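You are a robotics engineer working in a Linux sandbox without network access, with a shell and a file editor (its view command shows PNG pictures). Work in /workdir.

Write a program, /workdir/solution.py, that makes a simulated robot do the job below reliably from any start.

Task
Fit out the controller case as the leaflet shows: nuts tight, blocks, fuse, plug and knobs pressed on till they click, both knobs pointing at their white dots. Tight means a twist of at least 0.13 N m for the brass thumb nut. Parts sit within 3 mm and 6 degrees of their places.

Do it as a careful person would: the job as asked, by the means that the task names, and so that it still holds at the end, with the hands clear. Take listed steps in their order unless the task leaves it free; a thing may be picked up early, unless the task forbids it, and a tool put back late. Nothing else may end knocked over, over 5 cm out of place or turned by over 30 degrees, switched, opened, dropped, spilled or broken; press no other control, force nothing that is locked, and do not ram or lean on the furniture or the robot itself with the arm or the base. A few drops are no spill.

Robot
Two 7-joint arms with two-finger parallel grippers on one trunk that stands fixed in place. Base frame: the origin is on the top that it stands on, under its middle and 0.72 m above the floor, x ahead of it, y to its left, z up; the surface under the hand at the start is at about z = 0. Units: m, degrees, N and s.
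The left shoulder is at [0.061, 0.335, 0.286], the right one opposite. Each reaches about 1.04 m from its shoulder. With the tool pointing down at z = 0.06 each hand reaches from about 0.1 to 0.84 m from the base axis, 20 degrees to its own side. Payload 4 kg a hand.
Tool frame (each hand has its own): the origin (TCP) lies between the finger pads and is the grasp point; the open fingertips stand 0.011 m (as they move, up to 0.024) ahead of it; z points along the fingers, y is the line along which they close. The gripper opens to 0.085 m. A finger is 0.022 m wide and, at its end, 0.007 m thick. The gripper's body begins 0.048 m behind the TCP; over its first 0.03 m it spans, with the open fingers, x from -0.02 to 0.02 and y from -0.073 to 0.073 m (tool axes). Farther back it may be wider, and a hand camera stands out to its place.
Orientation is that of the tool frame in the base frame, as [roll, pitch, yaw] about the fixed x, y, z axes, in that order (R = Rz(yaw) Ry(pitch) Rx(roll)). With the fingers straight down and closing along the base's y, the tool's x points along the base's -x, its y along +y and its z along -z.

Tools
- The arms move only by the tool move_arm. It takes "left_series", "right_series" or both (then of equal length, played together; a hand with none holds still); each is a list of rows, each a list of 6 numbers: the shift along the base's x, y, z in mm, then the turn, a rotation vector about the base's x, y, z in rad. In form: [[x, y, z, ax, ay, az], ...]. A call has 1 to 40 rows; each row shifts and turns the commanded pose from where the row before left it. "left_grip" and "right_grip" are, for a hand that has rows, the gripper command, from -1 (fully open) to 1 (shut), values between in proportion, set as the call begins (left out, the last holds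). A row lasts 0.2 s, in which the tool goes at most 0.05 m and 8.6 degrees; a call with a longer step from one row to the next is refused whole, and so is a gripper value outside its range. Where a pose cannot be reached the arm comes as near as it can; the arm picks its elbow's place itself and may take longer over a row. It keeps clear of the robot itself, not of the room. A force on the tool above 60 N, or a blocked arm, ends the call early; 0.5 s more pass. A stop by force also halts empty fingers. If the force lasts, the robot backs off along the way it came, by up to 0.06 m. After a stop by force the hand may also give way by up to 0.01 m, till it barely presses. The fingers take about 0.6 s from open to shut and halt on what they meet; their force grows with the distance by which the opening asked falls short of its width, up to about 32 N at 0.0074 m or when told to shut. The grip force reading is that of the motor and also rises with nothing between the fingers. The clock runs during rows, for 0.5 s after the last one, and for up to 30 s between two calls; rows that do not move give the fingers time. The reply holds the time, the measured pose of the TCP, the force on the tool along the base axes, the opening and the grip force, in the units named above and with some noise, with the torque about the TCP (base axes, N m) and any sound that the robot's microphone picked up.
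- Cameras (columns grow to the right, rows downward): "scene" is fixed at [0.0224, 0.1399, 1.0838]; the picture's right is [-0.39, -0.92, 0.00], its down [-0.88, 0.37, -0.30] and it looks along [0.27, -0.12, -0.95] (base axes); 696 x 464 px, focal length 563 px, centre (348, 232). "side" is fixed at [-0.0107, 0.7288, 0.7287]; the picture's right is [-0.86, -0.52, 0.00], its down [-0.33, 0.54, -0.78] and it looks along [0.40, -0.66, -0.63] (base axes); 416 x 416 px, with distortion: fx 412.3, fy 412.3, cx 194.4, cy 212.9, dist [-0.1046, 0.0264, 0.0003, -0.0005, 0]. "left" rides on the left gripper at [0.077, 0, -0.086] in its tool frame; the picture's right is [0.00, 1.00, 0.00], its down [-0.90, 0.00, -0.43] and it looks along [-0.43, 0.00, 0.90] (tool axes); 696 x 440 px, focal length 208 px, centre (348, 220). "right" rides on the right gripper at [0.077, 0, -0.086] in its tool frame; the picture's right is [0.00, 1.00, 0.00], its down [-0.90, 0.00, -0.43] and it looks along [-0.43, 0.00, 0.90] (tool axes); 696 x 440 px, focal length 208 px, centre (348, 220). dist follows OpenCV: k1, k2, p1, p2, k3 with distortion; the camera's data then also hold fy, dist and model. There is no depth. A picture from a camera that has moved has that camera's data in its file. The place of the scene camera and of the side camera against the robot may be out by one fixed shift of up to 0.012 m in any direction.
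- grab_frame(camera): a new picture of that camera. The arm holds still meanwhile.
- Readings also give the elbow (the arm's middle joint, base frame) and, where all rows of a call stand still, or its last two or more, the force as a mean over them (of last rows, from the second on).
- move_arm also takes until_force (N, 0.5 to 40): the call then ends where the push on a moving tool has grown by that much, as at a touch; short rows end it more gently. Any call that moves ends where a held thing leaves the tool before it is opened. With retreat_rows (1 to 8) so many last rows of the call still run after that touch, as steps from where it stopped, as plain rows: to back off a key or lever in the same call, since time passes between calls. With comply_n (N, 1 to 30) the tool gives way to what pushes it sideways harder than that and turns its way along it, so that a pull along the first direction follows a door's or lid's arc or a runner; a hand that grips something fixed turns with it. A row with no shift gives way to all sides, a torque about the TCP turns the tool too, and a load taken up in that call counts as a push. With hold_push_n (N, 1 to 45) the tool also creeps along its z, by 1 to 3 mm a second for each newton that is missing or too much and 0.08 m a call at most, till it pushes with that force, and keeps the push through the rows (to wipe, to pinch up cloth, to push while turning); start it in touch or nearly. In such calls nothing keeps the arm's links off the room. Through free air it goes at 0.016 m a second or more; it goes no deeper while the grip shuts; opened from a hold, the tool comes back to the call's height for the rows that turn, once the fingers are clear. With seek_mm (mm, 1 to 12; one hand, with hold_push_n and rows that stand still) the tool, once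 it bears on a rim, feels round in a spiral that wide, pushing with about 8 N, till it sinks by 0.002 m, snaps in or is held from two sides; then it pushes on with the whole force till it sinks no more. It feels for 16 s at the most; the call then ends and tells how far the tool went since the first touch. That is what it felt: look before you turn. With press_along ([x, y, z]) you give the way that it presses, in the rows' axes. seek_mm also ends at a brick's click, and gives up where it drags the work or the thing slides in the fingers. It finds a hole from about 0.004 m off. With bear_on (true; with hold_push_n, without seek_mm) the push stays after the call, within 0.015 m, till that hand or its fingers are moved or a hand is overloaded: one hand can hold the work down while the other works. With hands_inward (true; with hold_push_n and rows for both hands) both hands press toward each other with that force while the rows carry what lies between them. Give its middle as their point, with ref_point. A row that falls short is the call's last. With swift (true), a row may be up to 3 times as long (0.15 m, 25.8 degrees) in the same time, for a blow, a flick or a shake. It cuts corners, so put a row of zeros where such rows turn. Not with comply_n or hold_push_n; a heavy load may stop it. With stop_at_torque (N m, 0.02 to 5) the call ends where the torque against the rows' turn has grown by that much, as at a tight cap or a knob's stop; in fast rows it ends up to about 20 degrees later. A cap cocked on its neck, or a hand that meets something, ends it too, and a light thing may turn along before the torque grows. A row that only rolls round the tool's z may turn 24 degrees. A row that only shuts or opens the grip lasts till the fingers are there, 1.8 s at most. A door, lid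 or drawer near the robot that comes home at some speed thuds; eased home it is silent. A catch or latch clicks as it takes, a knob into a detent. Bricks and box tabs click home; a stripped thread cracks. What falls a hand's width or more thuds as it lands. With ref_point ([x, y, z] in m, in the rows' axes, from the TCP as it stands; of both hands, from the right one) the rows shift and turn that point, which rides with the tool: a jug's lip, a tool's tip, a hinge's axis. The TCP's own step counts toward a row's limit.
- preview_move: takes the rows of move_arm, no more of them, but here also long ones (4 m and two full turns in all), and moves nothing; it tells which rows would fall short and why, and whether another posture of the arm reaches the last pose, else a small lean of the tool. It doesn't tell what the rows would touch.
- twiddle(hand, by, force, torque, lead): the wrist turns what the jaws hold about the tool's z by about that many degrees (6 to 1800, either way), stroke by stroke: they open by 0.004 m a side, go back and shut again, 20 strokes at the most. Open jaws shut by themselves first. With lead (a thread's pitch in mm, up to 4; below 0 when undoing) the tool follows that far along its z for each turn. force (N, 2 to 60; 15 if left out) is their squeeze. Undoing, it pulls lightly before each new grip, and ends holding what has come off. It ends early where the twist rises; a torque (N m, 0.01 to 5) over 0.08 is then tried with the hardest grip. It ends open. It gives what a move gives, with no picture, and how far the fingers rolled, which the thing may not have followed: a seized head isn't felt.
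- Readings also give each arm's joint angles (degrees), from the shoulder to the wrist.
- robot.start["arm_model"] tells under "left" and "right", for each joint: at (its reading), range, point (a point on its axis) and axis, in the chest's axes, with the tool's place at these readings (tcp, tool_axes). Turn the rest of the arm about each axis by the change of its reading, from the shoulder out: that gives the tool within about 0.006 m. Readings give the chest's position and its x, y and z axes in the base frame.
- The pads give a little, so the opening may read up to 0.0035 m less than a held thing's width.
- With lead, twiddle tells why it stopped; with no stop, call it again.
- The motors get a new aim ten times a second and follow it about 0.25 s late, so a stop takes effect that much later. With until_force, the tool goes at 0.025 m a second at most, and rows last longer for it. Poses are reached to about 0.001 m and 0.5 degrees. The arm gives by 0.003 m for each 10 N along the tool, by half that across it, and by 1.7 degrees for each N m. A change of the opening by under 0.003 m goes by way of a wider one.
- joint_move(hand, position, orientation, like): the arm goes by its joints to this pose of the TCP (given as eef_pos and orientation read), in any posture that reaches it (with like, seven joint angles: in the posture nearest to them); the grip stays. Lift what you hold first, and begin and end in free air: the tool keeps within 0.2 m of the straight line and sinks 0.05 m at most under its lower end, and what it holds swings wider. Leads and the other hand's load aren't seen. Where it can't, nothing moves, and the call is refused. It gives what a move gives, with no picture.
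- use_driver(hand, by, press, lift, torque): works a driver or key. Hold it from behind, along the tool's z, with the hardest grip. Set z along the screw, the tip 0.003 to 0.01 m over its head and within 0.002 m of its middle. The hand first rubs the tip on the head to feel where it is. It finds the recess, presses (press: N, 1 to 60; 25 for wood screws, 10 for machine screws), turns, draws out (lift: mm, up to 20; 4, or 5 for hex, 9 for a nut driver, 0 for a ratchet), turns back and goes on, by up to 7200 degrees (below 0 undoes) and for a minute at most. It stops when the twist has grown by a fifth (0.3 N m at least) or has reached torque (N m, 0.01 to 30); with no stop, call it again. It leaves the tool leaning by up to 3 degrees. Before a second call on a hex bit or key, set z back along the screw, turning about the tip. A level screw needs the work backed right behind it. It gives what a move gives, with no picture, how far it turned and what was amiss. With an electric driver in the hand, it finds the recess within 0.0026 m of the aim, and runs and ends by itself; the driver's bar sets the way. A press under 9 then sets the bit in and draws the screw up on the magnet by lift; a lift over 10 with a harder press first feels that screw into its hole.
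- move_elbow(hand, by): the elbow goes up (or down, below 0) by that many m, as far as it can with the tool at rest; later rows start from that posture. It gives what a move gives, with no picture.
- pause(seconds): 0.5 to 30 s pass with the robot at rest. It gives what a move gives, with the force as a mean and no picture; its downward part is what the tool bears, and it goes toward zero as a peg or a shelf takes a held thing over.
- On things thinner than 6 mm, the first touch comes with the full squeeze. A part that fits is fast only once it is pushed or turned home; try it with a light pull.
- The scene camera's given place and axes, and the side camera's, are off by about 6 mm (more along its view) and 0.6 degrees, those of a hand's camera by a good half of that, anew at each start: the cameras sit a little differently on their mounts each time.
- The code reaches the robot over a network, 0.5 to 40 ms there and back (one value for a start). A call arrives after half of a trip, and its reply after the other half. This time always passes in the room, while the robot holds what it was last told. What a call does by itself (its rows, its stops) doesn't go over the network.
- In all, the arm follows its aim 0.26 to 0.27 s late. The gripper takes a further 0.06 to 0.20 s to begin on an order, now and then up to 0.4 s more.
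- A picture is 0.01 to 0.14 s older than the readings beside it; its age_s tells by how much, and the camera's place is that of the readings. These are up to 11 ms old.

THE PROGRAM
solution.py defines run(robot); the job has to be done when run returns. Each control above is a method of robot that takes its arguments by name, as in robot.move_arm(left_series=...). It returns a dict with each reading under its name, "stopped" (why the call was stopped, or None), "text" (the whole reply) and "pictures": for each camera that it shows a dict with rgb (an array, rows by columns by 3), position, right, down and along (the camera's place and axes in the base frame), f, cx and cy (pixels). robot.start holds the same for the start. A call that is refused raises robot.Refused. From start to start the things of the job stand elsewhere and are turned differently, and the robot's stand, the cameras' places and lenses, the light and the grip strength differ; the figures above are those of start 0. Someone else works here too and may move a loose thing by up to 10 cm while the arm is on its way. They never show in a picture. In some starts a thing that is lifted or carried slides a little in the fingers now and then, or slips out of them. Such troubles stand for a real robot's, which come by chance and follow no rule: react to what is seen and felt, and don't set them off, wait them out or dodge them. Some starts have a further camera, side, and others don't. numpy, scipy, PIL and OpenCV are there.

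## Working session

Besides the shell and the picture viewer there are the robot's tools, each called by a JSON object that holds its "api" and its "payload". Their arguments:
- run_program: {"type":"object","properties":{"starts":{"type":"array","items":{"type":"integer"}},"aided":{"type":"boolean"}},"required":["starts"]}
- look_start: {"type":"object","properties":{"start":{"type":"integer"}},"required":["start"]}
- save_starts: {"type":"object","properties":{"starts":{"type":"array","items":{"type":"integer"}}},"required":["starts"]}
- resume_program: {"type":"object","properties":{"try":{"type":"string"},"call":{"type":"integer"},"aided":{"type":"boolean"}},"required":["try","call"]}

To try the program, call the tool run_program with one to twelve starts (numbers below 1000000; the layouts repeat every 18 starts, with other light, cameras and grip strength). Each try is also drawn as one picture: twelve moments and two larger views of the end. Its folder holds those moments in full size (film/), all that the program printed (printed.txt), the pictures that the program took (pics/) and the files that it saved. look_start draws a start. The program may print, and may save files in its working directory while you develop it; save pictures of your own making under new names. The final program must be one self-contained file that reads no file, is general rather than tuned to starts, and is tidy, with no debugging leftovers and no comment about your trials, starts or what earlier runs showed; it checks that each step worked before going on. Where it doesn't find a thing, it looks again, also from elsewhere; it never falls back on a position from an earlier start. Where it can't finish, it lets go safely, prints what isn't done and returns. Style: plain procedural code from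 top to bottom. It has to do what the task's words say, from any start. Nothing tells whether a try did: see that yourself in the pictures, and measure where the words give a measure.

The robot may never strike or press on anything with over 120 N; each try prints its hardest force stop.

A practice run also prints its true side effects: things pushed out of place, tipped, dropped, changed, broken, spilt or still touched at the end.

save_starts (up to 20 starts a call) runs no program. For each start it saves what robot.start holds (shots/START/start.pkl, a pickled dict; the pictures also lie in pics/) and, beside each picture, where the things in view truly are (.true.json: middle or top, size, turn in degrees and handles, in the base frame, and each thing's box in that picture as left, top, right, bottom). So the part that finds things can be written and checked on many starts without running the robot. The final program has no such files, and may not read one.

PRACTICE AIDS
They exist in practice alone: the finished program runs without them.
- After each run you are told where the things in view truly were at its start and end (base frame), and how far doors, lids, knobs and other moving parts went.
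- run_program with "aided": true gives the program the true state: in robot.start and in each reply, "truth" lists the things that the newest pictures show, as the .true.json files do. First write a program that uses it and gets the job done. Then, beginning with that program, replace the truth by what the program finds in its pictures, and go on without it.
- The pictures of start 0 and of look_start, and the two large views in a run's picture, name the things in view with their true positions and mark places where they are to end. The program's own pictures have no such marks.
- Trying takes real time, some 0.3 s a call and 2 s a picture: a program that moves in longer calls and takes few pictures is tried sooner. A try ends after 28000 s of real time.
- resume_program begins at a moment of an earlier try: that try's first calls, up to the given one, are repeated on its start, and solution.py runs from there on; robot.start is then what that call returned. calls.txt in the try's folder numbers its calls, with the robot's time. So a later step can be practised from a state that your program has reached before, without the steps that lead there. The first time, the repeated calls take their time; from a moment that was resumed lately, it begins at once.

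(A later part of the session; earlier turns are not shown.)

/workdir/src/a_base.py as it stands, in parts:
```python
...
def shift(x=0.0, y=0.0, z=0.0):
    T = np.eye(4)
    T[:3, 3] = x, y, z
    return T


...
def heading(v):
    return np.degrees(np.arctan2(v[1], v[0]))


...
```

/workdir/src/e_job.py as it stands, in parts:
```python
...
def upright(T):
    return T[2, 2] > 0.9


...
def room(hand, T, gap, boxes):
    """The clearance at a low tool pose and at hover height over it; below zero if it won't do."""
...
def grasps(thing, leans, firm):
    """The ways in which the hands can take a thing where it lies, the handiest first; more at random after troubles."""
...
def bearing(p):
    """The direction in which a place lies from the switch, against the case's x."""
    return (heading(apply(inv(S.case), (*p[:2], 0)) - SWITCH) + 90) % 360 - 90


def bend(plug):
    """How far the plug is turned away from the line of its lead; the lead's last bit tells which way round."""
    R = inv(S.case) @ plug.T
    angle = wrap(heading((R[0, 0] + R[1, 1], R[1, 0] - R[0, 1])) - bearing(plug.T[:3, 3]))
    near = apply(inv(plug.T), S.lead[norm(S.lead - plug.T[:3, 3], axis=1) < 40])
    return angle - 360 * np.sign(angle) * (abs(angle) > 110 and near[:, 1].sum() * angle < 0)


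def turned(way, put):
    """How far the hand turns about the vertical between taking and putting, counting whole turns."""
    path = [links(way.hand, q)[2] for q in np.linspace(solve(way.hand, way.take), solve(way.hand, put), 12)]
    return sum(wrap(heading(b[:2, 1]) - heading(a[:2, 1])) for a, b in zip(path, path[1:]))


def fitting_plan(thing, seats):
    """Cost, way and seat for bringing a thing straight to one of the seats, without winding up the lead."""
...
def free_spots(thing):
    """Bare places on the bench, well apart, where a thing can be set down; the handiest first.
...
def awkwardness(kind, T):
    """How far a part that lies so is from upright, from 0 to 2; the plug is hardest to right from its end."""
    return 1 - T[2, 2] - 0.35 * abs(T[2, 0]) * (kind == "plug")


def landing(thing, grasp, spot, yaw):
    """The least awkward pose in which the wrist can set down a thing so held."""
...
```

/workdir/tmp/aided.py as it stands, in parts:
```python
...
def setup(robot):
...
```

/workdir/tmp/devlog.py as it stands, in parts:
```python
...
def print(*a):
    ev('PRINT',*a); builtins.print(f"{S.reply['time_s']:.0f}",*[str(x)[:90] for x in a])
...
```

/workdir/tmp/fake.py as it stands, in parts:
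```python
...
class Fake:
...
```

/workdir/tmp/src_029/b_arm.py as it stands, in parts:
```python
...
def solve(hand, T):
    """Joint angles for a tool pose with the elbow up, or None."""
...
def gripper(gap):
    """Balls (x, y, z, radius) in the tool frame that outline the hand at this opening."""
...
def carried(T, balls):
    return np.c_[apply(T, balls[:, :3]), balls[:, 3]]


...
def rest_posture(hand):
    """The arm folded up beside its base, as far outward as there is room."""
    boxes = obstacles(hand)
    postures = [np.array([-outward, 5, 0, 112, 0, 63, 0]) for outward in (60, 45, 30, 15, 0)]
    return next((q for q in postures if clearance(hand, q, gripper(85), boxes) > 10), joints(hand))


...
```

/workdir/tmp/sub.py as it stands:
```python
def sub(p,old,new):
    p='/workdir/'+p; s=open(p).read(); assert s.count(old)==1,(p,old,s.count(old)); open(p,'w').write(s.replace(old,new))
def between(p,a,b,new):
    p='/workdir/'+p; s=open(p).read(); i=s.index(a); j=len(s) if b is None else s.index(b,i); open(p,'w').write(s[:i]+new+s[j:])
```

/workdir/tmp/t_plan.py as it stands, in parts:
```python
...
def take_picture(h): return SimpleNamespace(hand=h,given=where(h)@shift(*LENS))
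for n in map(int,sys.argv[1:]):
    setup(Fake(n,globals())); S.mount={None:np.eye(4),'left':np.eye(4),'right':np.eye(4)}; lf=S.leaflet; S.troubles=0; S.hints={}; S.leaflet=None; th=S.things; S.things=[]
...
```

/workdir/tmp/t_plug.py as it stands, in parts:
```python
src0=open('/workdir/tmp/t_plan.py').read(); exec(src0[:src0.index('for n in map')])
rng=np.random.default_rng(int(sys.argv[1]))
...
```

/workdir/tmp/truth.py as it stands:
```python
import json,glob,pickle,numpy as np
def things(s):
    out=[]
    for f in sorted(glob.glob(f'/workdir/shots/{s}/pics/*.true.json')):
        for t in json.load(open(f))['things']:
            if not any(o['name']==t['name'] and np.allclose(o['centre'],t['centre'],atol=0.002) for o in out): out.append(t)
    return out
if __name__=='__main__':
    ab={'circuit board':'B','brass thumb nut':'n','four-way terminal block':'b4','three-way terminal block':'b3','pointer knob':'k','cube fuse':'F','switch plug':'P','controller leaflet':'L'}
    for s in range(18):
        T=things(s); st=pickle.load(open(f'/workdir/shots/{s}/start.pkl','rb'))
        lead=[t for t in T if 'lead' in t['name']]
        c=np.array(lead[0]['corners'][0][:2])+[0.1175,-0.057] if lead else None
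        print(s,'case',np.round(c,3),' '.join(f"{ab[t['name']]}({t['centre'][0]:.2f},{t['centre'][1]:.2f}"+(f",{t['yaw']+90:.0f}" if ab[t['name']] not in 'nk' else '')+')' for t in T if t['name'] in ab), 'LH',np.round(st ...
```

```bash
cd /workdir; export OMP_NUM_THREADS=1 OPENBLAS_NUM_THREADS=1; cat > tmp/x1.py <<'E'
src0=open('/workdir/tmp/t_plan.py').read(); exec(src0[:src0.index('for n in map')])
for n in (7,8):
    setup(Fake(n,globals())); S.mount={None:np.eye(4),'left':np.eye(4),'right':np.eye(4)}; S.troubles=0; S.hints={}; S.lead=np.zeros((0,3))
    board=S.case@shift(*BOARD_SEAT); plug=[t for t in S.things if t.kind=='plug'][0]
    S.fitted=[SimpleNamespace(kind=k,T=board@shift(*p)) for k,p in [('board',SINK)]+STEPS[:-1]]; S.things=[plug]; seat=board@shift(*STEPS[-1][1])
    S.working=S.hands[0]; S.rest={h:rest_posture(h) for h in SIDE}; S.clutter=np.zeros((1,2))
    print(n,plug.T[:3].round(1),'bearing',bearing(plug.T[:3,3]),'bend',bend(plug))
    ways=grasps(plug,(0, 15, -15, 30, -30, 45, -45),False); seen=set()
    print([np.round(s) for s in free_spots(plug)])
    for w in ways:
        a=awkwardness('plug',landing(plug,w.grasp,(0,0),0)); key=(w.hand,round(w.take[2,0],1),heading(w.take[:2,1])//40)
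        if a>0.3 or key in seen: continue
        seen.add(key); print(key,round(w.cost),solve(w.hand,w.take).round())
        for spot in free_spots(plug)[:12:3]:
            sw=bearing(spot)-bearing(plug.T[:3,3]); o=[]
            for spin in (0,45,-45,90,-90,135,-135,180):
                g=landing(plug,w.grasp,spot,heading(w.take[:2,1])-90+sw+spin); put=g@inv(w.grasp); q=solve(w.hand,put)
                r=room(w.hand,put,31,w.boxes); o.append('noIK' if q is None else f"r{r:.0f}" + (f"/t{turned(w,put)-sw:.0f}" if r>5 else ''))
            print('   ',spot.round(),round(sw),o)
E
python tmp/x1.py
```

```text
7 [[-0.00e+00 -1.00e+00 -2.00e-01  4.56e+02]
 [ 0.00e+00 -2.00e-01  1.00e+00  1.83e+02]
 [-1.00e+00  0.00e+00  0.00e+00  7.00e+00]] bearing 32.71904559490062 bend 66.28095440509938
[array([451., 190.]), array([447., 147.]), array([410., 201.]), array([442., 233.]), array([399., 242.]), array([356., 238.]), array([375., 279.]), array([332., 274.]), array([293., 255.]), array([297., 300.]), array([258., 280.]), array([228., 249.])]
('left', np.float64(-0.7), np.float64(0.0)) 155 [-12.  50.   0. 122. -78.  46. -12.]
    [451. 190.] 2 ['r-1', 'noIK', 'r-1', 'r-1', 'noIK', 'r-1', 'noIK', 'noIK']
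    [442. 233.] 12 ['r-1', 'noIK', 'r-1', 'r-1', 'noIK', 'r-1', 'noIK', 'noIK']
    [375. 279.] 32 ['r-1', 'noIK', 'r-1', 'r-1', 'r-1', 'noIK', 'noIK', 'noIK']
    [297. 300.] 52 ['noIK', 'noIK', 'noIK', 'noIK', 'r-1', 'r-1', 'noIK', 'noIK']
('left', np.float64(0.7), np.float64(-5.0)) 230 [-13.  50.   0. 121. -78.  46. 168.]
    [451. 190.] 2 ['r-1', 'r-1', 'r-1', 'r-1', 'noIK', 'r-1', 'noIK', 'r-1']
    [442. 233.] 12 ['r-1', 'r-1', 'r-1', 'r-1', 'noIK', 'r-1', 'noIK', 'r-1']
    [375. 279.] 32 ['r-1', 'r-1', 'r-1', 'r-1', 'r-1', 'r-1', 'noIK', 'noIK']
    [297. 300.] 52 ['r-1', 'r-1', 'r-1', 'r-1', 'r-1', 'r-1', 'noIK', 'noIK']
('left', np.float64(-0.7), np.float64(-1.0)) 303 [-11.  52.   0. 110. -59.  52. -22.]
    [451. 190.] 2 ['r-1', 'r-1', 'noIK', 'noIK', 'noIK', 'r-1', 'noIK', 'r-1']
    [442. 233.] 12 ['r-1', 'noIK', 'noIK', 'noIK', 'noIK', 'r-1', 'noIK', 'r-1']
    [375. 279.] 32 ['r-1', 'noIK', 'noIK', 'noIK', 'noIK', 'r-1', 'noIK', 'r-1']
    [297. 300.] 52 ['noIK', 'noIK', 'noIK', 'noIK', 'noIK', 'noIK', 'noIK', 'noIK']
('left', np.float64(0.7), np.float64(4.0)) 348 [-11.  52.   0. 110. -59.  52. 158.]
    [451. 190.] 2 ['r-1', 'r-1', 'r-1', 'r-1', 'noIK', 'r-1', 'noIK', 'r-1']
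    [442. 233.] 12 ['r-1', 'r-1', 'r-1', 'r-1', 'noIK', 'r-1', 'noIK', 'r-1']
    [375. 279.] 32 ['r-1', 'r-1', 'r-1', 'r-1', 'noIK', 'r-1', 'noIK', 'r-1']
    [297. 300.] 52 ['r-1', 'r-1', 'r-1', 'r-1', 'noIK', 'r-1', 'noIK', 'noIK']
8 [[  0.3   0.9  -0.2  16. ]
 [ -0.7   0.4   0.6 111. ]
 [  0.7   0.    0.7  12. ]] bearing 165.04643524681052 bend 125.95356475318948
[array([ 18., 111.]), array([-26., 122.]), array([ 34., 150.]), array([ -5., 173.]), array([ 60., 185.]), array([ 29., 216.]), array([ 95., 211.]), array([134., 227.]), array([177., 233.]), array([141., 275.]), array([220., 227.]), array([195., 277.])]
('right', np.float64(-0.0), np.float64(0.0)) 9 [ 96.  41.   0. 107.   0.  32.  15.]
    [ 18. 111.] 0 ['noIK', 'r-1', 'noIK', 'r-1', 'r-1', 'r-1', 'r-1', 'noIK']
    [ -5. 173.] -15 ['noIK', 'r-1', 'r-1', 'r-1', 'r-1', 'r-1', 'r-1', 'noIK']
    [ 95. 211.] -45 ['noIK', 'noIK', 'r-1', 'r-1', 'r-1', 'r-1', 'noIK', 'noIK']
    [141. 275.] -65 ['r-1', 'noIK', 'r-1', 'r-1', 'noIK', 'r-1', 'noIK', 'noIK']
('right', np.float64(-0.3), np.float64(0.0)) 71 [98. 49.  0. 90.  4. 56. 10.]
    [ 18. 111.] 0 ['noIK', 'r-1', 'r-1', 'r-1', 'r-1', 'r-1', 'r-1', 'noIK']
    [ -5. 173.] -15 ['noIK', 'r-1', 'r-1', 'r-1', 'r-1', 'r-1', 'r-1', 'noIK']
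    [ 95. 211.] -45 ['r-1', 'r-1', 'r-1', 'r-1', 'r-1', 'r-1', 'r-1', 'r-1']
    [141. 275.] -65 ['r-1', 'noIK', 'r-1', 'r-1', 'r-1', 'r-1', 'noIK', 'noIK']
('right', np.float64(0.3), np.float64(-4.0)) 263 [ 100.   48.    0.   91.    8.   54. -160.]
    [ 18. 111.] 0 ['r-1', 'r-1', 'r-1', 'r-1', 'r-1', 'r-1', 'r-1', 'r-1']
    [ -5. 173.] -15 ['r-1', 'r-1', 'r-1', 'r-1', 'r-1', 'r-1', 'r-1', 'r-1']
    [ 95. 211.] -45 ['noIK', 'r-1', 'r-1', 'r-1', 'r-1', 'r-1', 'r-1', 'r-1']
    [141. 275.] -65 ['r-1', 'r-1', 'r-1', 'r-1', 'r-1', 'r-1', 'noIK', 'noIK']
('right', np.float64(-0.5), np.float64(0.0)) 437 [103.  57.   0.  76.  11.  75.  17.]
    [ 18. 111.] 0 ['r-1', 'r-1', 'noIK', 'r-1', 'r-1', 'noIK', 'r-1', 'r-1']
    [ -5. 173.] -15 ['r-1', 'r-1', 'r-1', 'r-1', 'r-1', 'r-1', 'r-1', 'noIK']
    [ 95. 211.] -45 ['r-1', 'r-1', 'r-1', 'r-1', 'r-1', 'r-1', 'r-1', 'noIK']
    [141. 275.] -65 ['r-1', 'r-1', 'r-1', 'r-1', 'r-1', 'r-1', 'r-1', 'r-1']
('right', np.float64(0.5), np.float64(-4.0)) 482 [ 103.   57.    0.   76.   11.   75. -163.]
    [ 18. 111.] 0 ['r-1', 'r-1', 'noIK', 'r-1', 'r-1', 'r-1', 'r-1', 'r-1']
    [ -5. 173.] -15 ['r-1', 'r-1', 'r-1', 'r-1', 'r-1', 'r-1', 'r-1', 'r-1']
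    [ 95. 211.] -45 ['noIK', 'r-1', 'r-1', 'r-1', 'r-1', 'r-1', 'r-1', 'r-1']
    [141. 275.] -65 ['r-1', 'r-1', 'r-1', 'r-1', 'r-1', 'r-1', 'r-1', 'r-1']
```

```bash
cd /workdir; export OMP_NUM_THREADS=1 OPENBLAS_NUM_THREADS=1; python - <<'E'
exec(open('/workdir/tmp/sub.py').read())
J='src/e_job.py'
between(J,'def promising','        swing = plug','''def movings(thing, leans):
    """The ways to take a thing so that it can be set down again, one of each sort, with the awkwardness then left."""
    ways = {}
    for way in grasps(thing, leans, False):
        goal = landing(thing, way.grasp, (0, 0), 0)
        way.left = awkwardness(thing.kind, goal)
        if carried(goal @ inv(way.grasp), gripper(0))[:, 2].min() > 1.5:
            ways.setdefault((way.hand, round(way.take[2, 0], 1), heading(way.take[:2, 1]) // 40), way)
    return list(ways.values())


def promising(thing, T, seats):
    """Whether a thing lying at this pose could be brought to one of the seats or, if it isn't upright, nearer to that."""
    there, thing.T = thing.T, T
    if upright(T):
        good = fitting_plan(thing, seats) is not NO_PLAN
    else:
        good = any(way.left < awkwardness(thing.kind, T) - 0.3 for way in movings(thing, (45, -45)))
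    thing.T = there
    return good


def staging_plan(thing, seats):
    """Cost, way and goal for moving a thing to a free spot; a promising one, if seats are given."""
    ways, useless, plug = movings(thing, (0, 15, -15, 30, -30, 45, -45)), set(), thing.kind == "plug"
    for way in ways:
        way.cost += 700 * way.left * (bool(seats) or not plug)
    pairs = itertools.product(sorted(ways, key=lambda way: way.cost)[:80], enumerate(free_spots(thing)))
    for way, (i, spot) in sorted(pairs, key=lambda pair: pair[0].cost + 25 * pair[1][0]):
''')
E
timeout 560 python tmp/t_plug.py 1 0 7 8 1 > tmp/o1.txt 2>&1 & timeout 560 python tmp/t_plug.py 2 9 10 15 13 > tmp/o2.txt 2>&1; wait; cat tmp/o1.txt tmp/o2.txt
```

```text
0 0:r0/0  U:r0/0  B:[l45 a-0.0 d1]r0/0  B:[r0 a0.7 d10][r0 a0.7 d0][r0 a0.7 d0][r0 a0.7 d0]  C:[l45 a-0.0 d4]r0/0  D:[r45 a-0.0 d38]r0/0  D:[l0 a1.0 d8][l0 a1.0 d0][l0 a1.0 d0][l0 a1.0 d0]  E:[r45 a0.7 d4][r0 a0.7 d0][r0 a0.7 d0][r0 a0.7 d0] 35
7 0:[l45 a-0.0 d125]r0/0  U:r0/0  B:[l45 a-0.0 d1]r0/0  B:[l45 a-0.0 d114]r0/0  C:[r0 a0.6 d7][r0 a0.6 d0][r0 a0.6 d0][r0 a0.6 d0]  D:[l45 a-0.0 d1]r0/0  D:[r45 a0.0 d4]r0/0  E:[l45 a0.7 d1][r45 a-0.0 d0]r0/0 27
8 0:[r15 a-0.0 d166]r30/30  U:r0/0  B:[r15 a0.6 d48][r45 a-0.0 d0]r15/15  B:[r0 a0.7 d12][r0 a0.7 d0][r0 a0.7 d0][r0 a0.7 d0]  C:[r30 a0.6 d36][r45 a0.0 d0]r30/30  D:[l45 a-0.0 d40]r0/0  D:[l30 a1.0 d6][l30 a1.0 d0][l30 a1.0 d0][l30 a1.0 d0]  E:[l45 a1.0 d42][r0 a1.0 d0][r0 a1.0 d0][r0 a1.0 d0] 44
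1 0:r0/0  U:r0/0  B:[r0 a0.7 d7][r0 a0.7 d0][r0 a0.7 d0][r0 a0.7 d0]  B:[r45 a-0.0 d9]r0/0  C:[r45 a-0.0 d8]r0/0  D:[r45 a-0.0 d0]r0/0  D:[r0 a1.0 d10][r45 a0.0 d0]r0/0  E:[r45 a0.7 d43][r0 a0.6 d0][r0 a0.6 d0][r0 a0.6 d0] 20
9 0:[l15 a-0.0 d44]r15/15  U:l0/0  B:l58/32  B:l58/32  C:[l0 a0.6 d3][l0 a0.6 d0][l0 a0.6 d0][l0 a0.6 d0]  D:[l45 a-0.0 d1]l0/0  D:[r45 a0.0 d0]l0/0  E:[l45 a0.7 d8][l45 a-0.0 d0]l0/0 24
10 0:r30/30  U:r30/30  B:[l0 a0.7 d12][r0 a0.7 d0][r0 a0.7 d0][r0 a0.7 d0]  B:[l30 a0.7 d4][r45 a-0.0 d44]r30/30  C:[r45 a-0.0 d4]r0/0  D:[r45 a0.0 d6]r0/0  D:[r45 a-0.0 d42]r0/0  E:[r45 a1.0 d9][l45 a-0.0 d45]r0/0 35
15 0:l0/0  U:l0/0  B:[r45 a-0.0 d7]l0/0  B:[l45 a-0.0 d7]l0/0  C:[l0 a0.6 d8][l45 a-0.0 d0]l0/0  D:[l0 a1.0 d8][l45 a-0.0 d0]l0/0  D:[l0 a1.0 d7][l45 a0.0 d0]l0/0  E:[l45 a0.7 d43][l0 a0.7 d12][l45 a-0.0 d0]l0/0 32
13 0:r0/0  U:r30/30  B:[r45 a-0.0 d5]r0/0  B:[l45 a0.0 d39]r0/0  C:[l0 a0.7 d3][l0 a0.7 d0][l0 a0.7 d0][l0 a0.7 d0]  D:[r45 a0.0 d6]r0/0  D:[l45 a-0.0 d95]r0/0  E:[l45 a0.7 d81][r45 a-0.0 d0]r0/0 32
```

```bash
cd /workdir && wc -l src/*.py && cat tmp/build.sh && cat src/a_base.py src/b_arm.py
```

```text
  119 src/a_base.py
  273 src/b_arm.py
   69 src/c_look.py
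  125 src/c_see.py
  220 src/d_shape.py
  183 src/d_think.py
   85 src/d_where.py
  525 src/e_job.py
   28 src/f_main.py
 1627 total
cd /workdir; cat src/a_base.py src/b_arm.py src/c_look.py src/c_see.py src/d_shape.py src/d_think.py src/d_where.py src/e_job.py src/f_main.py > solution.py
[ "$1" = dev ] && cat tmp/devlog.py >> solution.py
python -c "exec(open('/workdir/solution.py').read())"
"""Fit out the controller case: board, nuts, terminal blocks, fuse, knobs and plug.

Lengths are in mm, angles in degrees, and poses are 4 x 4 matrices in the base frame.
"""
import itertools
from types import SimpleNamespace

import cv2
import numpy as np
from scipy.ndimage import gaussian_filter1d
from scipy.optimize import least_squares, minimize
from scipy.spatial.transform import Rotation

inv = np.linalg.inv
norm = np.linalg.norm

# The case: origin on the bench under its middle, x away from the cable glands.
RIM = 78.0
CASE_HOLES = np.array([[x, y, RIM] for x in (-128.2, 128.2) for y in (-79.1, 79.1)])
SWITCH = np.array([-117.5, 57.0, 57.0])
LEAD_REACH = 310.0
FITTINGS = [((-164, -66, 0), (-140, -40, 54)), ((-171, -40, 0), (-140, 35, 61)),
            ((-168, 44, 0), (-140, 72, 58)), ((-134, 48, 0), (-108, 84, 60))]
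FITTINGS += [((x - 10, y - 11, 0), (x + 10, y + 11, 4)) for x in (-105, 105) for y in (-101, 101)]
BOARD_SEAT = (10.0, 0.0, 34.0)
BENCH = [(-30, -270), (-250, -220), (-290, 20), (-130, 230), (100, 230)]

# The board: origin in the middle of its upper face, x away from the green headers.
RINGS = np.array([[-40.0, y, 0] for y in (-45, 0, 45)])
DOTS = np.array([[57.5, -50, 0], [7.5, -50, 0]])
SINK = (12.0, 0.0, 15.2)
COMPONENTS = [((-102, -78, -30), (102, 78, 1)), ((-1, 30, 0), (23, 69, 33)), ((86, 62, 0), (94, 70, 12)),
              ((66, -56, 0), (78, -44, 7)), ((16, -56, 0), (28, -44, 7)), ((69, -4, 0), (75, 4, 7)),
              ((63, 41, 0), (69, 55, 7)), ((-84, -68, 0), (-78, -36, 7)), ((-84, -11, 0), (-78, 11, 7)),
              ((-84, 36, 0), (-78, 68, 7))]

# Loose parts: origin in the middle; wire openings, pointer and lead face -x.
SIZE = {"nut": (18, 18, 15), "block4": (15, 38, 21), "block3": (15, 29, 21),
        "fuse": (13, 16, 22), "knob": (15, 15, 19), "plug": (13, 21, 18),
        "board": (34, 24, 36.6)}
ROUND = ("nut", "knob")
STEEPEST = {"nut": 2, "block4": 32, "block3": 32, "fuse": 32, "knob": 32, "plug": 47, "board": 32}

# The leaflet's steps after the board: part and the place of its middle on the board.
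STEPS = [("nut", (-40, 0, 7.5)), ("nut", (-40, -45, 7.5)), ("nut", (-40, 45, 7.5)),
         ("block4", (-81, -52, 10.5)), ("block3", (-81, 0, 10.5)), ("block4", (-81, 52, 10.5)),
         ("fuse", (72, 0, 11)), ("knob", (72, -50, 17)), ("knob", (22, -50, 17)),
         ("plug", (66, 48, 9))]

SIDE = {"left": 1, "right": -1}
HOVER = 140.0
TIGHT = 0.13
SNAG = 10000  # the cost of a grasp that may catch the lead
NO_PLAN = (np.inf, None, None)

S = SimpleNamespace()


class Trouble(Exception):
    """An attempt went wrong; the step may be tried again."""


class Failure(Exception):
    """The job can't be finished."""


# ---------------------------------------------------------------- geometry

def shift(x=0.0, y=0.0, z=0.0):
    T = np.eye(4)
    T[:3, 3] = x, y, z
    return T


def turn(axis, angle):
    c, s = np.cos(np.radians(angle)), np.sin(np.radians(angle))
    i, j = {"x": (1, 2), "y": (2, 0), "z": (0, 1)}[axis]
    T = np.eye(4)
    T[i, i], T[i, j], T[j, i], T[j, j] = c, -s, s, c
    return T


def flat(x, y, yaw, z=0.0):
    return shift(x, y, z) @ turn("z", yaw)


def nudge(v):
    """The pose, or poses, of a shift v[:3] and a rotation vector v[3:]."""
    T = np.tile(np.eye(4), v.shape[:-1] + (1, 1))
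    T[..., :3, 3], T[..., :3, :3] = v[..., :3], Rotation.from_rotvec(v[..., 3:], degrees=True).as_matrix()
    return T


def apply(T, points):
    return np.asarray(points, float) @ T[:3, :3].T + T[:3, 3]


def heading(v):
    return np.degrees(np.arctan2(v[1], v[0]))


def wrap(angle):
    return (angle + 180) % 360 - 180


def at_height(T, z):
    return shift(z=z - T[2, 3]) @ T


def circle(radius, count, z=0.0):
    a = np.linspace(0, 2 * np.pi, count, endpoint=False)
    return np.c_[radius * np.cos(a), radius * np.sin(a), np.full(count, z)]


def grid(*axes):
    return np.stack(np.meshgrid(*axes, indexing="ij"), -1).reshape(-1, len(axes)).astype(float)


DOWN = turn("y", 180)


# ---------------------------------------------------------------- arm model

UPPER, FORE, WRIST = 420.8, 314.3, 309.5
LOW = np.array([-170, -120, -170, 8, -170, 12, -168])
HIGH = np.array([170, 120, 170, 143.5, 170, 114, 168])


def shoulder(hand):
    return np.array([60.0, 330.0 * SIDE[hand], 286.0])


def solve(hand, T):
    """Joint angles for a tool pose with the elbow up, or None."""
    s = SIDE[hand]
    w = T[:3, 3] - WRIST * T[:3, 2] - shoulder(hand)
    d = norm(w)
    if not abs(UPPER - FORE) < d < UPPER + FORE:
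        return None
    q4 = np.degrees(np.arccos((d * d - UPPER ** 2 - FORE ** 2) / (2 * UPPER * FORE)))
    q2 = np.degrees(np.arccos(w[2] / d) - np.arccos((UPPER ** 2 + d * d - FORE ** 2) / (2 * UPPER * d)))
    W = turn("y", -q2 - q4) @ turn("z", -heading(w)) @ T @ turn("z", 180)
    q5 = heading(W[:2, 2])
    W = turn("z", -q5) @ W
    q6 = heading((W[2, 2], W[0, 2]))
    q = np.array([-s * heading(w), q2, 0, q4, s * q5, q6, s * heading((W[1, 1], W[1, 0]))])
    return q if (q >= LOW).all() and (q <= HIGH).all() else None


def links(hand, q):
    """Elbow, wrist and tool pose at these joint angles."""
    s = SIDE[hand]
    E = shift(*shoulder(hand)) @ turn("z", -s * q[0]) @ turn("y", q[1]) @ shift(z=UPPER)
    W = E @ turn("z", s * q[2]) @ turn("y", q[3]) @ shift(z=FORE)
    T = W @ turn("z", s * q[4]) @ turn("y", q[5]) @ turn("z", s * q[6] + 180) @ shift(z=WRIST)
    return E[:3, 3], W[:3, 3], T


def gripper(gap):
    """Balls (x, y, z, radius) in the tool frame that outline the hand at this opening."""
    g = gap / 2
    rows = [(24, g + 7, 11), (17, g + 7, 11), (16, g + 14, 11), (6, g + 14, 11), (-4, g + 14, 11),
            (-14, g + 14, 11), (-21, g + 30, 19), (-36, g * 0.7 + 42, 19), (-52, g * 0.4 + 55, 19),
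            (-70, 66, 19)]
    balls = [(a * half, b * y, z, 0) for z, outer, half in rows for y in (g, outer)
             for a in (-1, 0, 1) for b in (-1, 1)]
    balls += [(0, 0, -85, 40), (77, 0, -92, 26), (-36, 0, -100, 26), (52, 22, -150, 38), (52, -22, -150, 38)]
    balls += [(0, 0, -z, 46) for z in (125, 165, 205, 245, 285)]
    return np.array(balls, float)


def box(T, low, high, upright_cylinder=False):
    low, high = np.array(low, float), np.array(high, float)
    return inv(T @ shift(*(low + high) / 2)), (high - low) / 2, upright_cylinder


def thing_boxes(thing):
    half = np.array(SIZE[thing.kind]) / 2
    found = [box(thing.T, -half, half, thing.kind in ROUND)]
    if thing.kind == "board":
        found += [box(thing.T @ inv(shift(*SINK)), low, high) for low, high in COMPONENTS]
    return found


def outline(kind):
    """Balls in a part's own frame that outline it."""
    if kind == "board":
        points = grid(np.linspace(-101, 101, 9), np.linspace(-77, 77, 7), [-3]) - SINK
    elif kind in ROUND:
        points = np.vstack([circle(SIZE[kind][0] / 2, 8, z * SIZE[kind][2] / 2) for z in (-1, 1)])
    else:
        points = grid((-0.5, 0.5), np.linspace(-0.5, 0.5, 5), (-0.5, 0.5)) * SIZE[kind]
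    return np.c_[points, np.zeros(len(points))]


def fixtures(more=()):
    """Boxes for the robot's stand, the case, the leaflet, the walls, the rack and what is fitted."""
    eye = np.eye(4)
    found = [box(eye, (-100, -26, 0), (62, 26, 102)), box(eye, (-47, -47, 0), (47, 47, 45), True),
             box(shift(-5, 0, 100) @ turn("y", -14), (-22, -22, 0), (22, 22, 900), True)]
    for name in SIDE:
        found.append(box(shift(*shoulder(name)), (-48, -48, -286), (48, 48, -90), True))
        found.append(box(shift(*shoulder(name)), (-68, -68, -90), (68, 68, 60), True))
    if S.case is not None:
        for s in (-1, 1):
            found.append(box(S.case @ shift(y=87 * s), (-134, -3, 0), (134, 3, RIM)))
            found.append(box(S.case @ shift(x=136.5 * s), (-3, -85, 0), (3, 85, RIM)))
            fence = max(680 + 120 * s, max(s * apply(inv(S.case), shoulder(name))[1] for name in SIDE) + 220)
            found.append(box(S.case @ shift(y=s * (fence + 300)), (-2000, -300, 0), (2000, 300, 2000)))
            found.append(box(S.case @ shift(x=s * 750), (-300, -2000, 0), (300, 2000, 2000)))
        found += [box(S.case, low, high) for low, high in FITTINGS]
        leaflet, half = (S.case @ shift(150), 320) if S.leaflet is None else (S.leaflet, 212)
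        found.append(box(leaflet @ turn("y", 27), (0, -half, -20), (150, half, 300)))
    found += [piece for thing in S.fitted for piece in thing_boxes(thing)]
    return [np.array(column) for column in zip(*found, *more)]


def obstacles(hand, but=None):
    """Boxes for all that this hand has to keep off when its turn comes, leaving out one thing."""
    found = [piece for thing in S.things if thing is not but for piece in thing_boxes(thing)]
    other = "left" if hand == "right" else "right"
    elbow, wrist, tool = links(other, S.rest[other] if other == S.working else joints(other))
    for a, b, r in ((shoulder(other), elbow, 65), (elbow, wrist, 60), (wrist, tool[:3, 3], 95)):
        along = flat(*a[:2], heading(b - a), a[2]) @ turn("y", heading(((b - a)[2], norm((b - a)[:2]))))
        found.append(box(along, (-r, -r, -50), (r, r, norm(b - a) + 30), True))
    return fixtures(found)


def distance(balls, boxes):
    """The least distance between any of the balls and any of the boxes."""
    frames, half, cylinder = boxes
    p = np.abs(balls[:, :3] @ frames[:, :3, :3].transpose(0, 2, 1) + frames[:, None, :3, 3])
    p[cylinder, :, 0] = np.hypot(p[cylinder, :, 0], p[cylinder, :, 1])
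    p[cylinder, :, 1] = 0
    p -= half[:, None]
    return (norm(np.maximum(p, 0), axis=2) + np.minimum(p.max(2), 0) - balls[:, 3]).min()


def carried(T, balls):
    return np.c_[apply(T, balls[:, :3]), balls[:, 3]]


def clearance(hand, q, balls, boxes):
    """The room left round the hand and forearm; thick parts count with a margin."""
    elbow, wrist, tool = links(hand, q)
    forearm = np.c_[np.linspace(elbow, wrist, 6), np.full(6, 52)]
    balls = np.vstack([carried(tool, balls), forearm])
    balls[balls[:, 3] > 0, 3] += 6
    return min(distance(balls, boxes), (balls[:, 2] - balls[:, 3]).min() + 10)


# ---------------------------------------------------------------- moving

def act(name, **arguments):
    S.reply = getattr(S.robot, name)(**arguments)
    S.clicked = S.clicked or any(line.startswith("heard") and ("snap" in line or "click" in line)
                                 for line in S.reply["text"].splitlines())
    thing = S.held
    if thing is not None and opening(S.working) < thing.gap - 6:
        S.aim[S.working] = where(S.working)
        thing.T, S.held = at_height(where(S.working) @ thing.grasp, 10), None
        grip(S.working, thing.gap)
        raise Trouble(f"the {thing.kind} slipped out of the fingers")
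    return S.reply["stopped"]


def where(hand):
    T = shift(*np.array(S.reply[hand + "_eef_pos"]) * 1000)
    T[:3, :3] = Rotation.from_euler("xyz", S.reply[hand + "_orientation"], degrees=True).as_matrix()
    return T


def joints(hand):
    return np.array(S.reply[hand + "_joint angles"])


def opening(hand):
    return S.reply[hand + "_finger_gap"] * 1000


def rows(hand, series, **options):
    """Play rows, and keep track of the commanded pose."""
    try:
        stopped = act("move_arm", **{hand + "_series": np.array(series, float).tolist()}, **options)
    except S.robot.Refused as refusal:
        raise Trouble(f"a move was refused: {refusal}")
    if stopped or options.get("hold_push_n"):
        S.aim[hand] = where(hand)
    else:
        for row in series:
            S.aim[hand][:3, 3] += row[:3]
            S.aim[hand][:3, :3] = Rotation.from_rotvec(row[3:]).as_matrix() @ S.aim[hand][:3, :3]
    return stopped


def slide(hand, by, step=20.0, **options):
    count = min(40, max(1, int(np.ceil(norm(by) / step))))
    return rows(hand, [np.r_[np.array(by) / count, 0, 0, 0]] * count, **options)


def roll(hand, angle, step, **options):
    """Turn the tool about its own axis, clockwise as seen from behind it."""
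    count = max(1, int(np.ceil(abs(angle) / step)))
    return rows(hand, [np.r_[0, 0, 0, S.aim[hand][:3, 2] * np.radians(angle / count)]] * count, **options)


def grip(hand, gap):
    rows(hand, [np.zeros(6)], **{hand + "_grip": float(np.clip(1 - gap / 42.5, -1, 1))})


def swing(hand, q):
    """Go by the joints to this posture; tells whether the robot took the order."""
    T = links(hand, q)[2]
    try:
        stopped = act("joint_move", hand=hand, position=(T[:3, 3] / 1000).tolist(), like=q.tolist(),
                      orientation=Rotation.from_matrix(T[:3, :3]).as_euler("xyz", degrees=True).tolist())
    except S.robot.Refused:
        return False
    S.aim[hand] = where(hand) if stopped else T
    if stopped:
        raise Trouble(f"the {hand} arm was stopped: {stopped}")
    return True


def step_to(hand, T):
    q = solve(hand, T)
    if q is None or not swing(hand, q):
        raise Trouble(f"a pose is beyond the {hand} arm")


def routes(hand, start, goal, balls, boxes, tries=0, reach=np.inf):
    """Lists of postures that lead clear of everything to the goal, within reach of the switch; the tries are random."""
    up = np.array([0, -1, 0, 0, 0, 0.5, 0])
    need = min(15, clearance(hand, start, balls, boxes) - 2, clearance(hand, goal, balls, boxes) - 2)
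    middle = (start + goal) / 2
    ahead = [np.array([np.clip(q[0], -45, 45), 10, 0, 95, 0, 75, q[6]]) for q in (start, middle, goal)]
    detours = [[], [middle + 3 * up], [middle + 8 * up], [middle + 20 * up], [start + 15 * up, goal + 15 * up], ahead[1:2],
               ahead[::2], [start + 30 * up, goal + 30 * up], [start + 15 * up, ahead[1], goal + 15 * up]]
    for i in range(tries):
        near = np.random.normal([start, middle, goal], np.random.random() * np.array([30, 20, 0, 30, 0, 15, 30]))
        detours.append([np.clip(q, LOW + 1, HIGH - 1) for q in (near[:1], near[1:2], near[2:], near[::2], near)[i % 5]])
    switch = np.zeros(3) if S.case is None else apply(S.case, SWITCH)
    for via in detours:
        stops, places = [start] + via + [goal], [links(hand, q)[2][:3, 3] for q in via]
        if all(p[2] > HOVER - 26 and norm(p - switch) < reach for p in places) and all(
                clearance(hand, q, balls, boxes) >= need for a, b in zip(stops, stops[1:])
                for q in np.linspace(a, b, 3 + int(np.abs(b - a).max() / 5))):
            yield stops[1:]


def travel(hand, T, load=None):
    """Go through free air to T, by another way if one is refused; load is the thing in the hand."""
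    balls, goal, boxes = gripper(opening(hand)), solve(hand, T), obstacles(hand, load)
    if load is not None:
        balls = np.vstack([balls, carried(load.grasp, outline(load.kind))])
    reach = LEAD_REACH if load is not None and load.kind == "plug" else np.inf
    for refused in range(0 if goal is None else 12):
        stops = next(itertools.islice(routes(hand, joints(hand), goal, balls, boxes, 1000, reach), refused, None), None)
        if stops is None:
            break
        if all(swing(hand, q) for q in stops):
            return
    raise Trouble(f"no free way for the {hand} arm")


def rise(hand):
    height = where(hand)[2, 3]
    if height < HOVER - 26:
        slide(hand, (0, 0, HOVER - height))


def rest_posture(hand):
    """The arm folded up beside its base, as far outward as there is room."""
    boxes = obstacles(hand)
    postures = [np.array([-outward, 5, 0, 112, 0, 63, 0]) for outward in (60, 45, 30, 15, 0)]
    return next((q for q in postures if clearance(hand, q, gripper(85), boxes) > 10), joints(hand))


def park(hand):
    rise(hand)
    q = np.r_[S.rest[hand][:6], np.clip(joints(hand)[6], -160, 160)]
    if clearance(hand, q, gripper(85), obstacles(hand)) < 5:
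        q = S.rest[hand]
    if np.abs(q - joints(hand)).max() > 3:
        travel(hand, links(hand, q)[2])


def take_turn(hand):
    """Let this arm work, with the other one out of its way."""
    if S.working != hand:
        park("left" if hand == "right" else "right")
        S.working = hand
```

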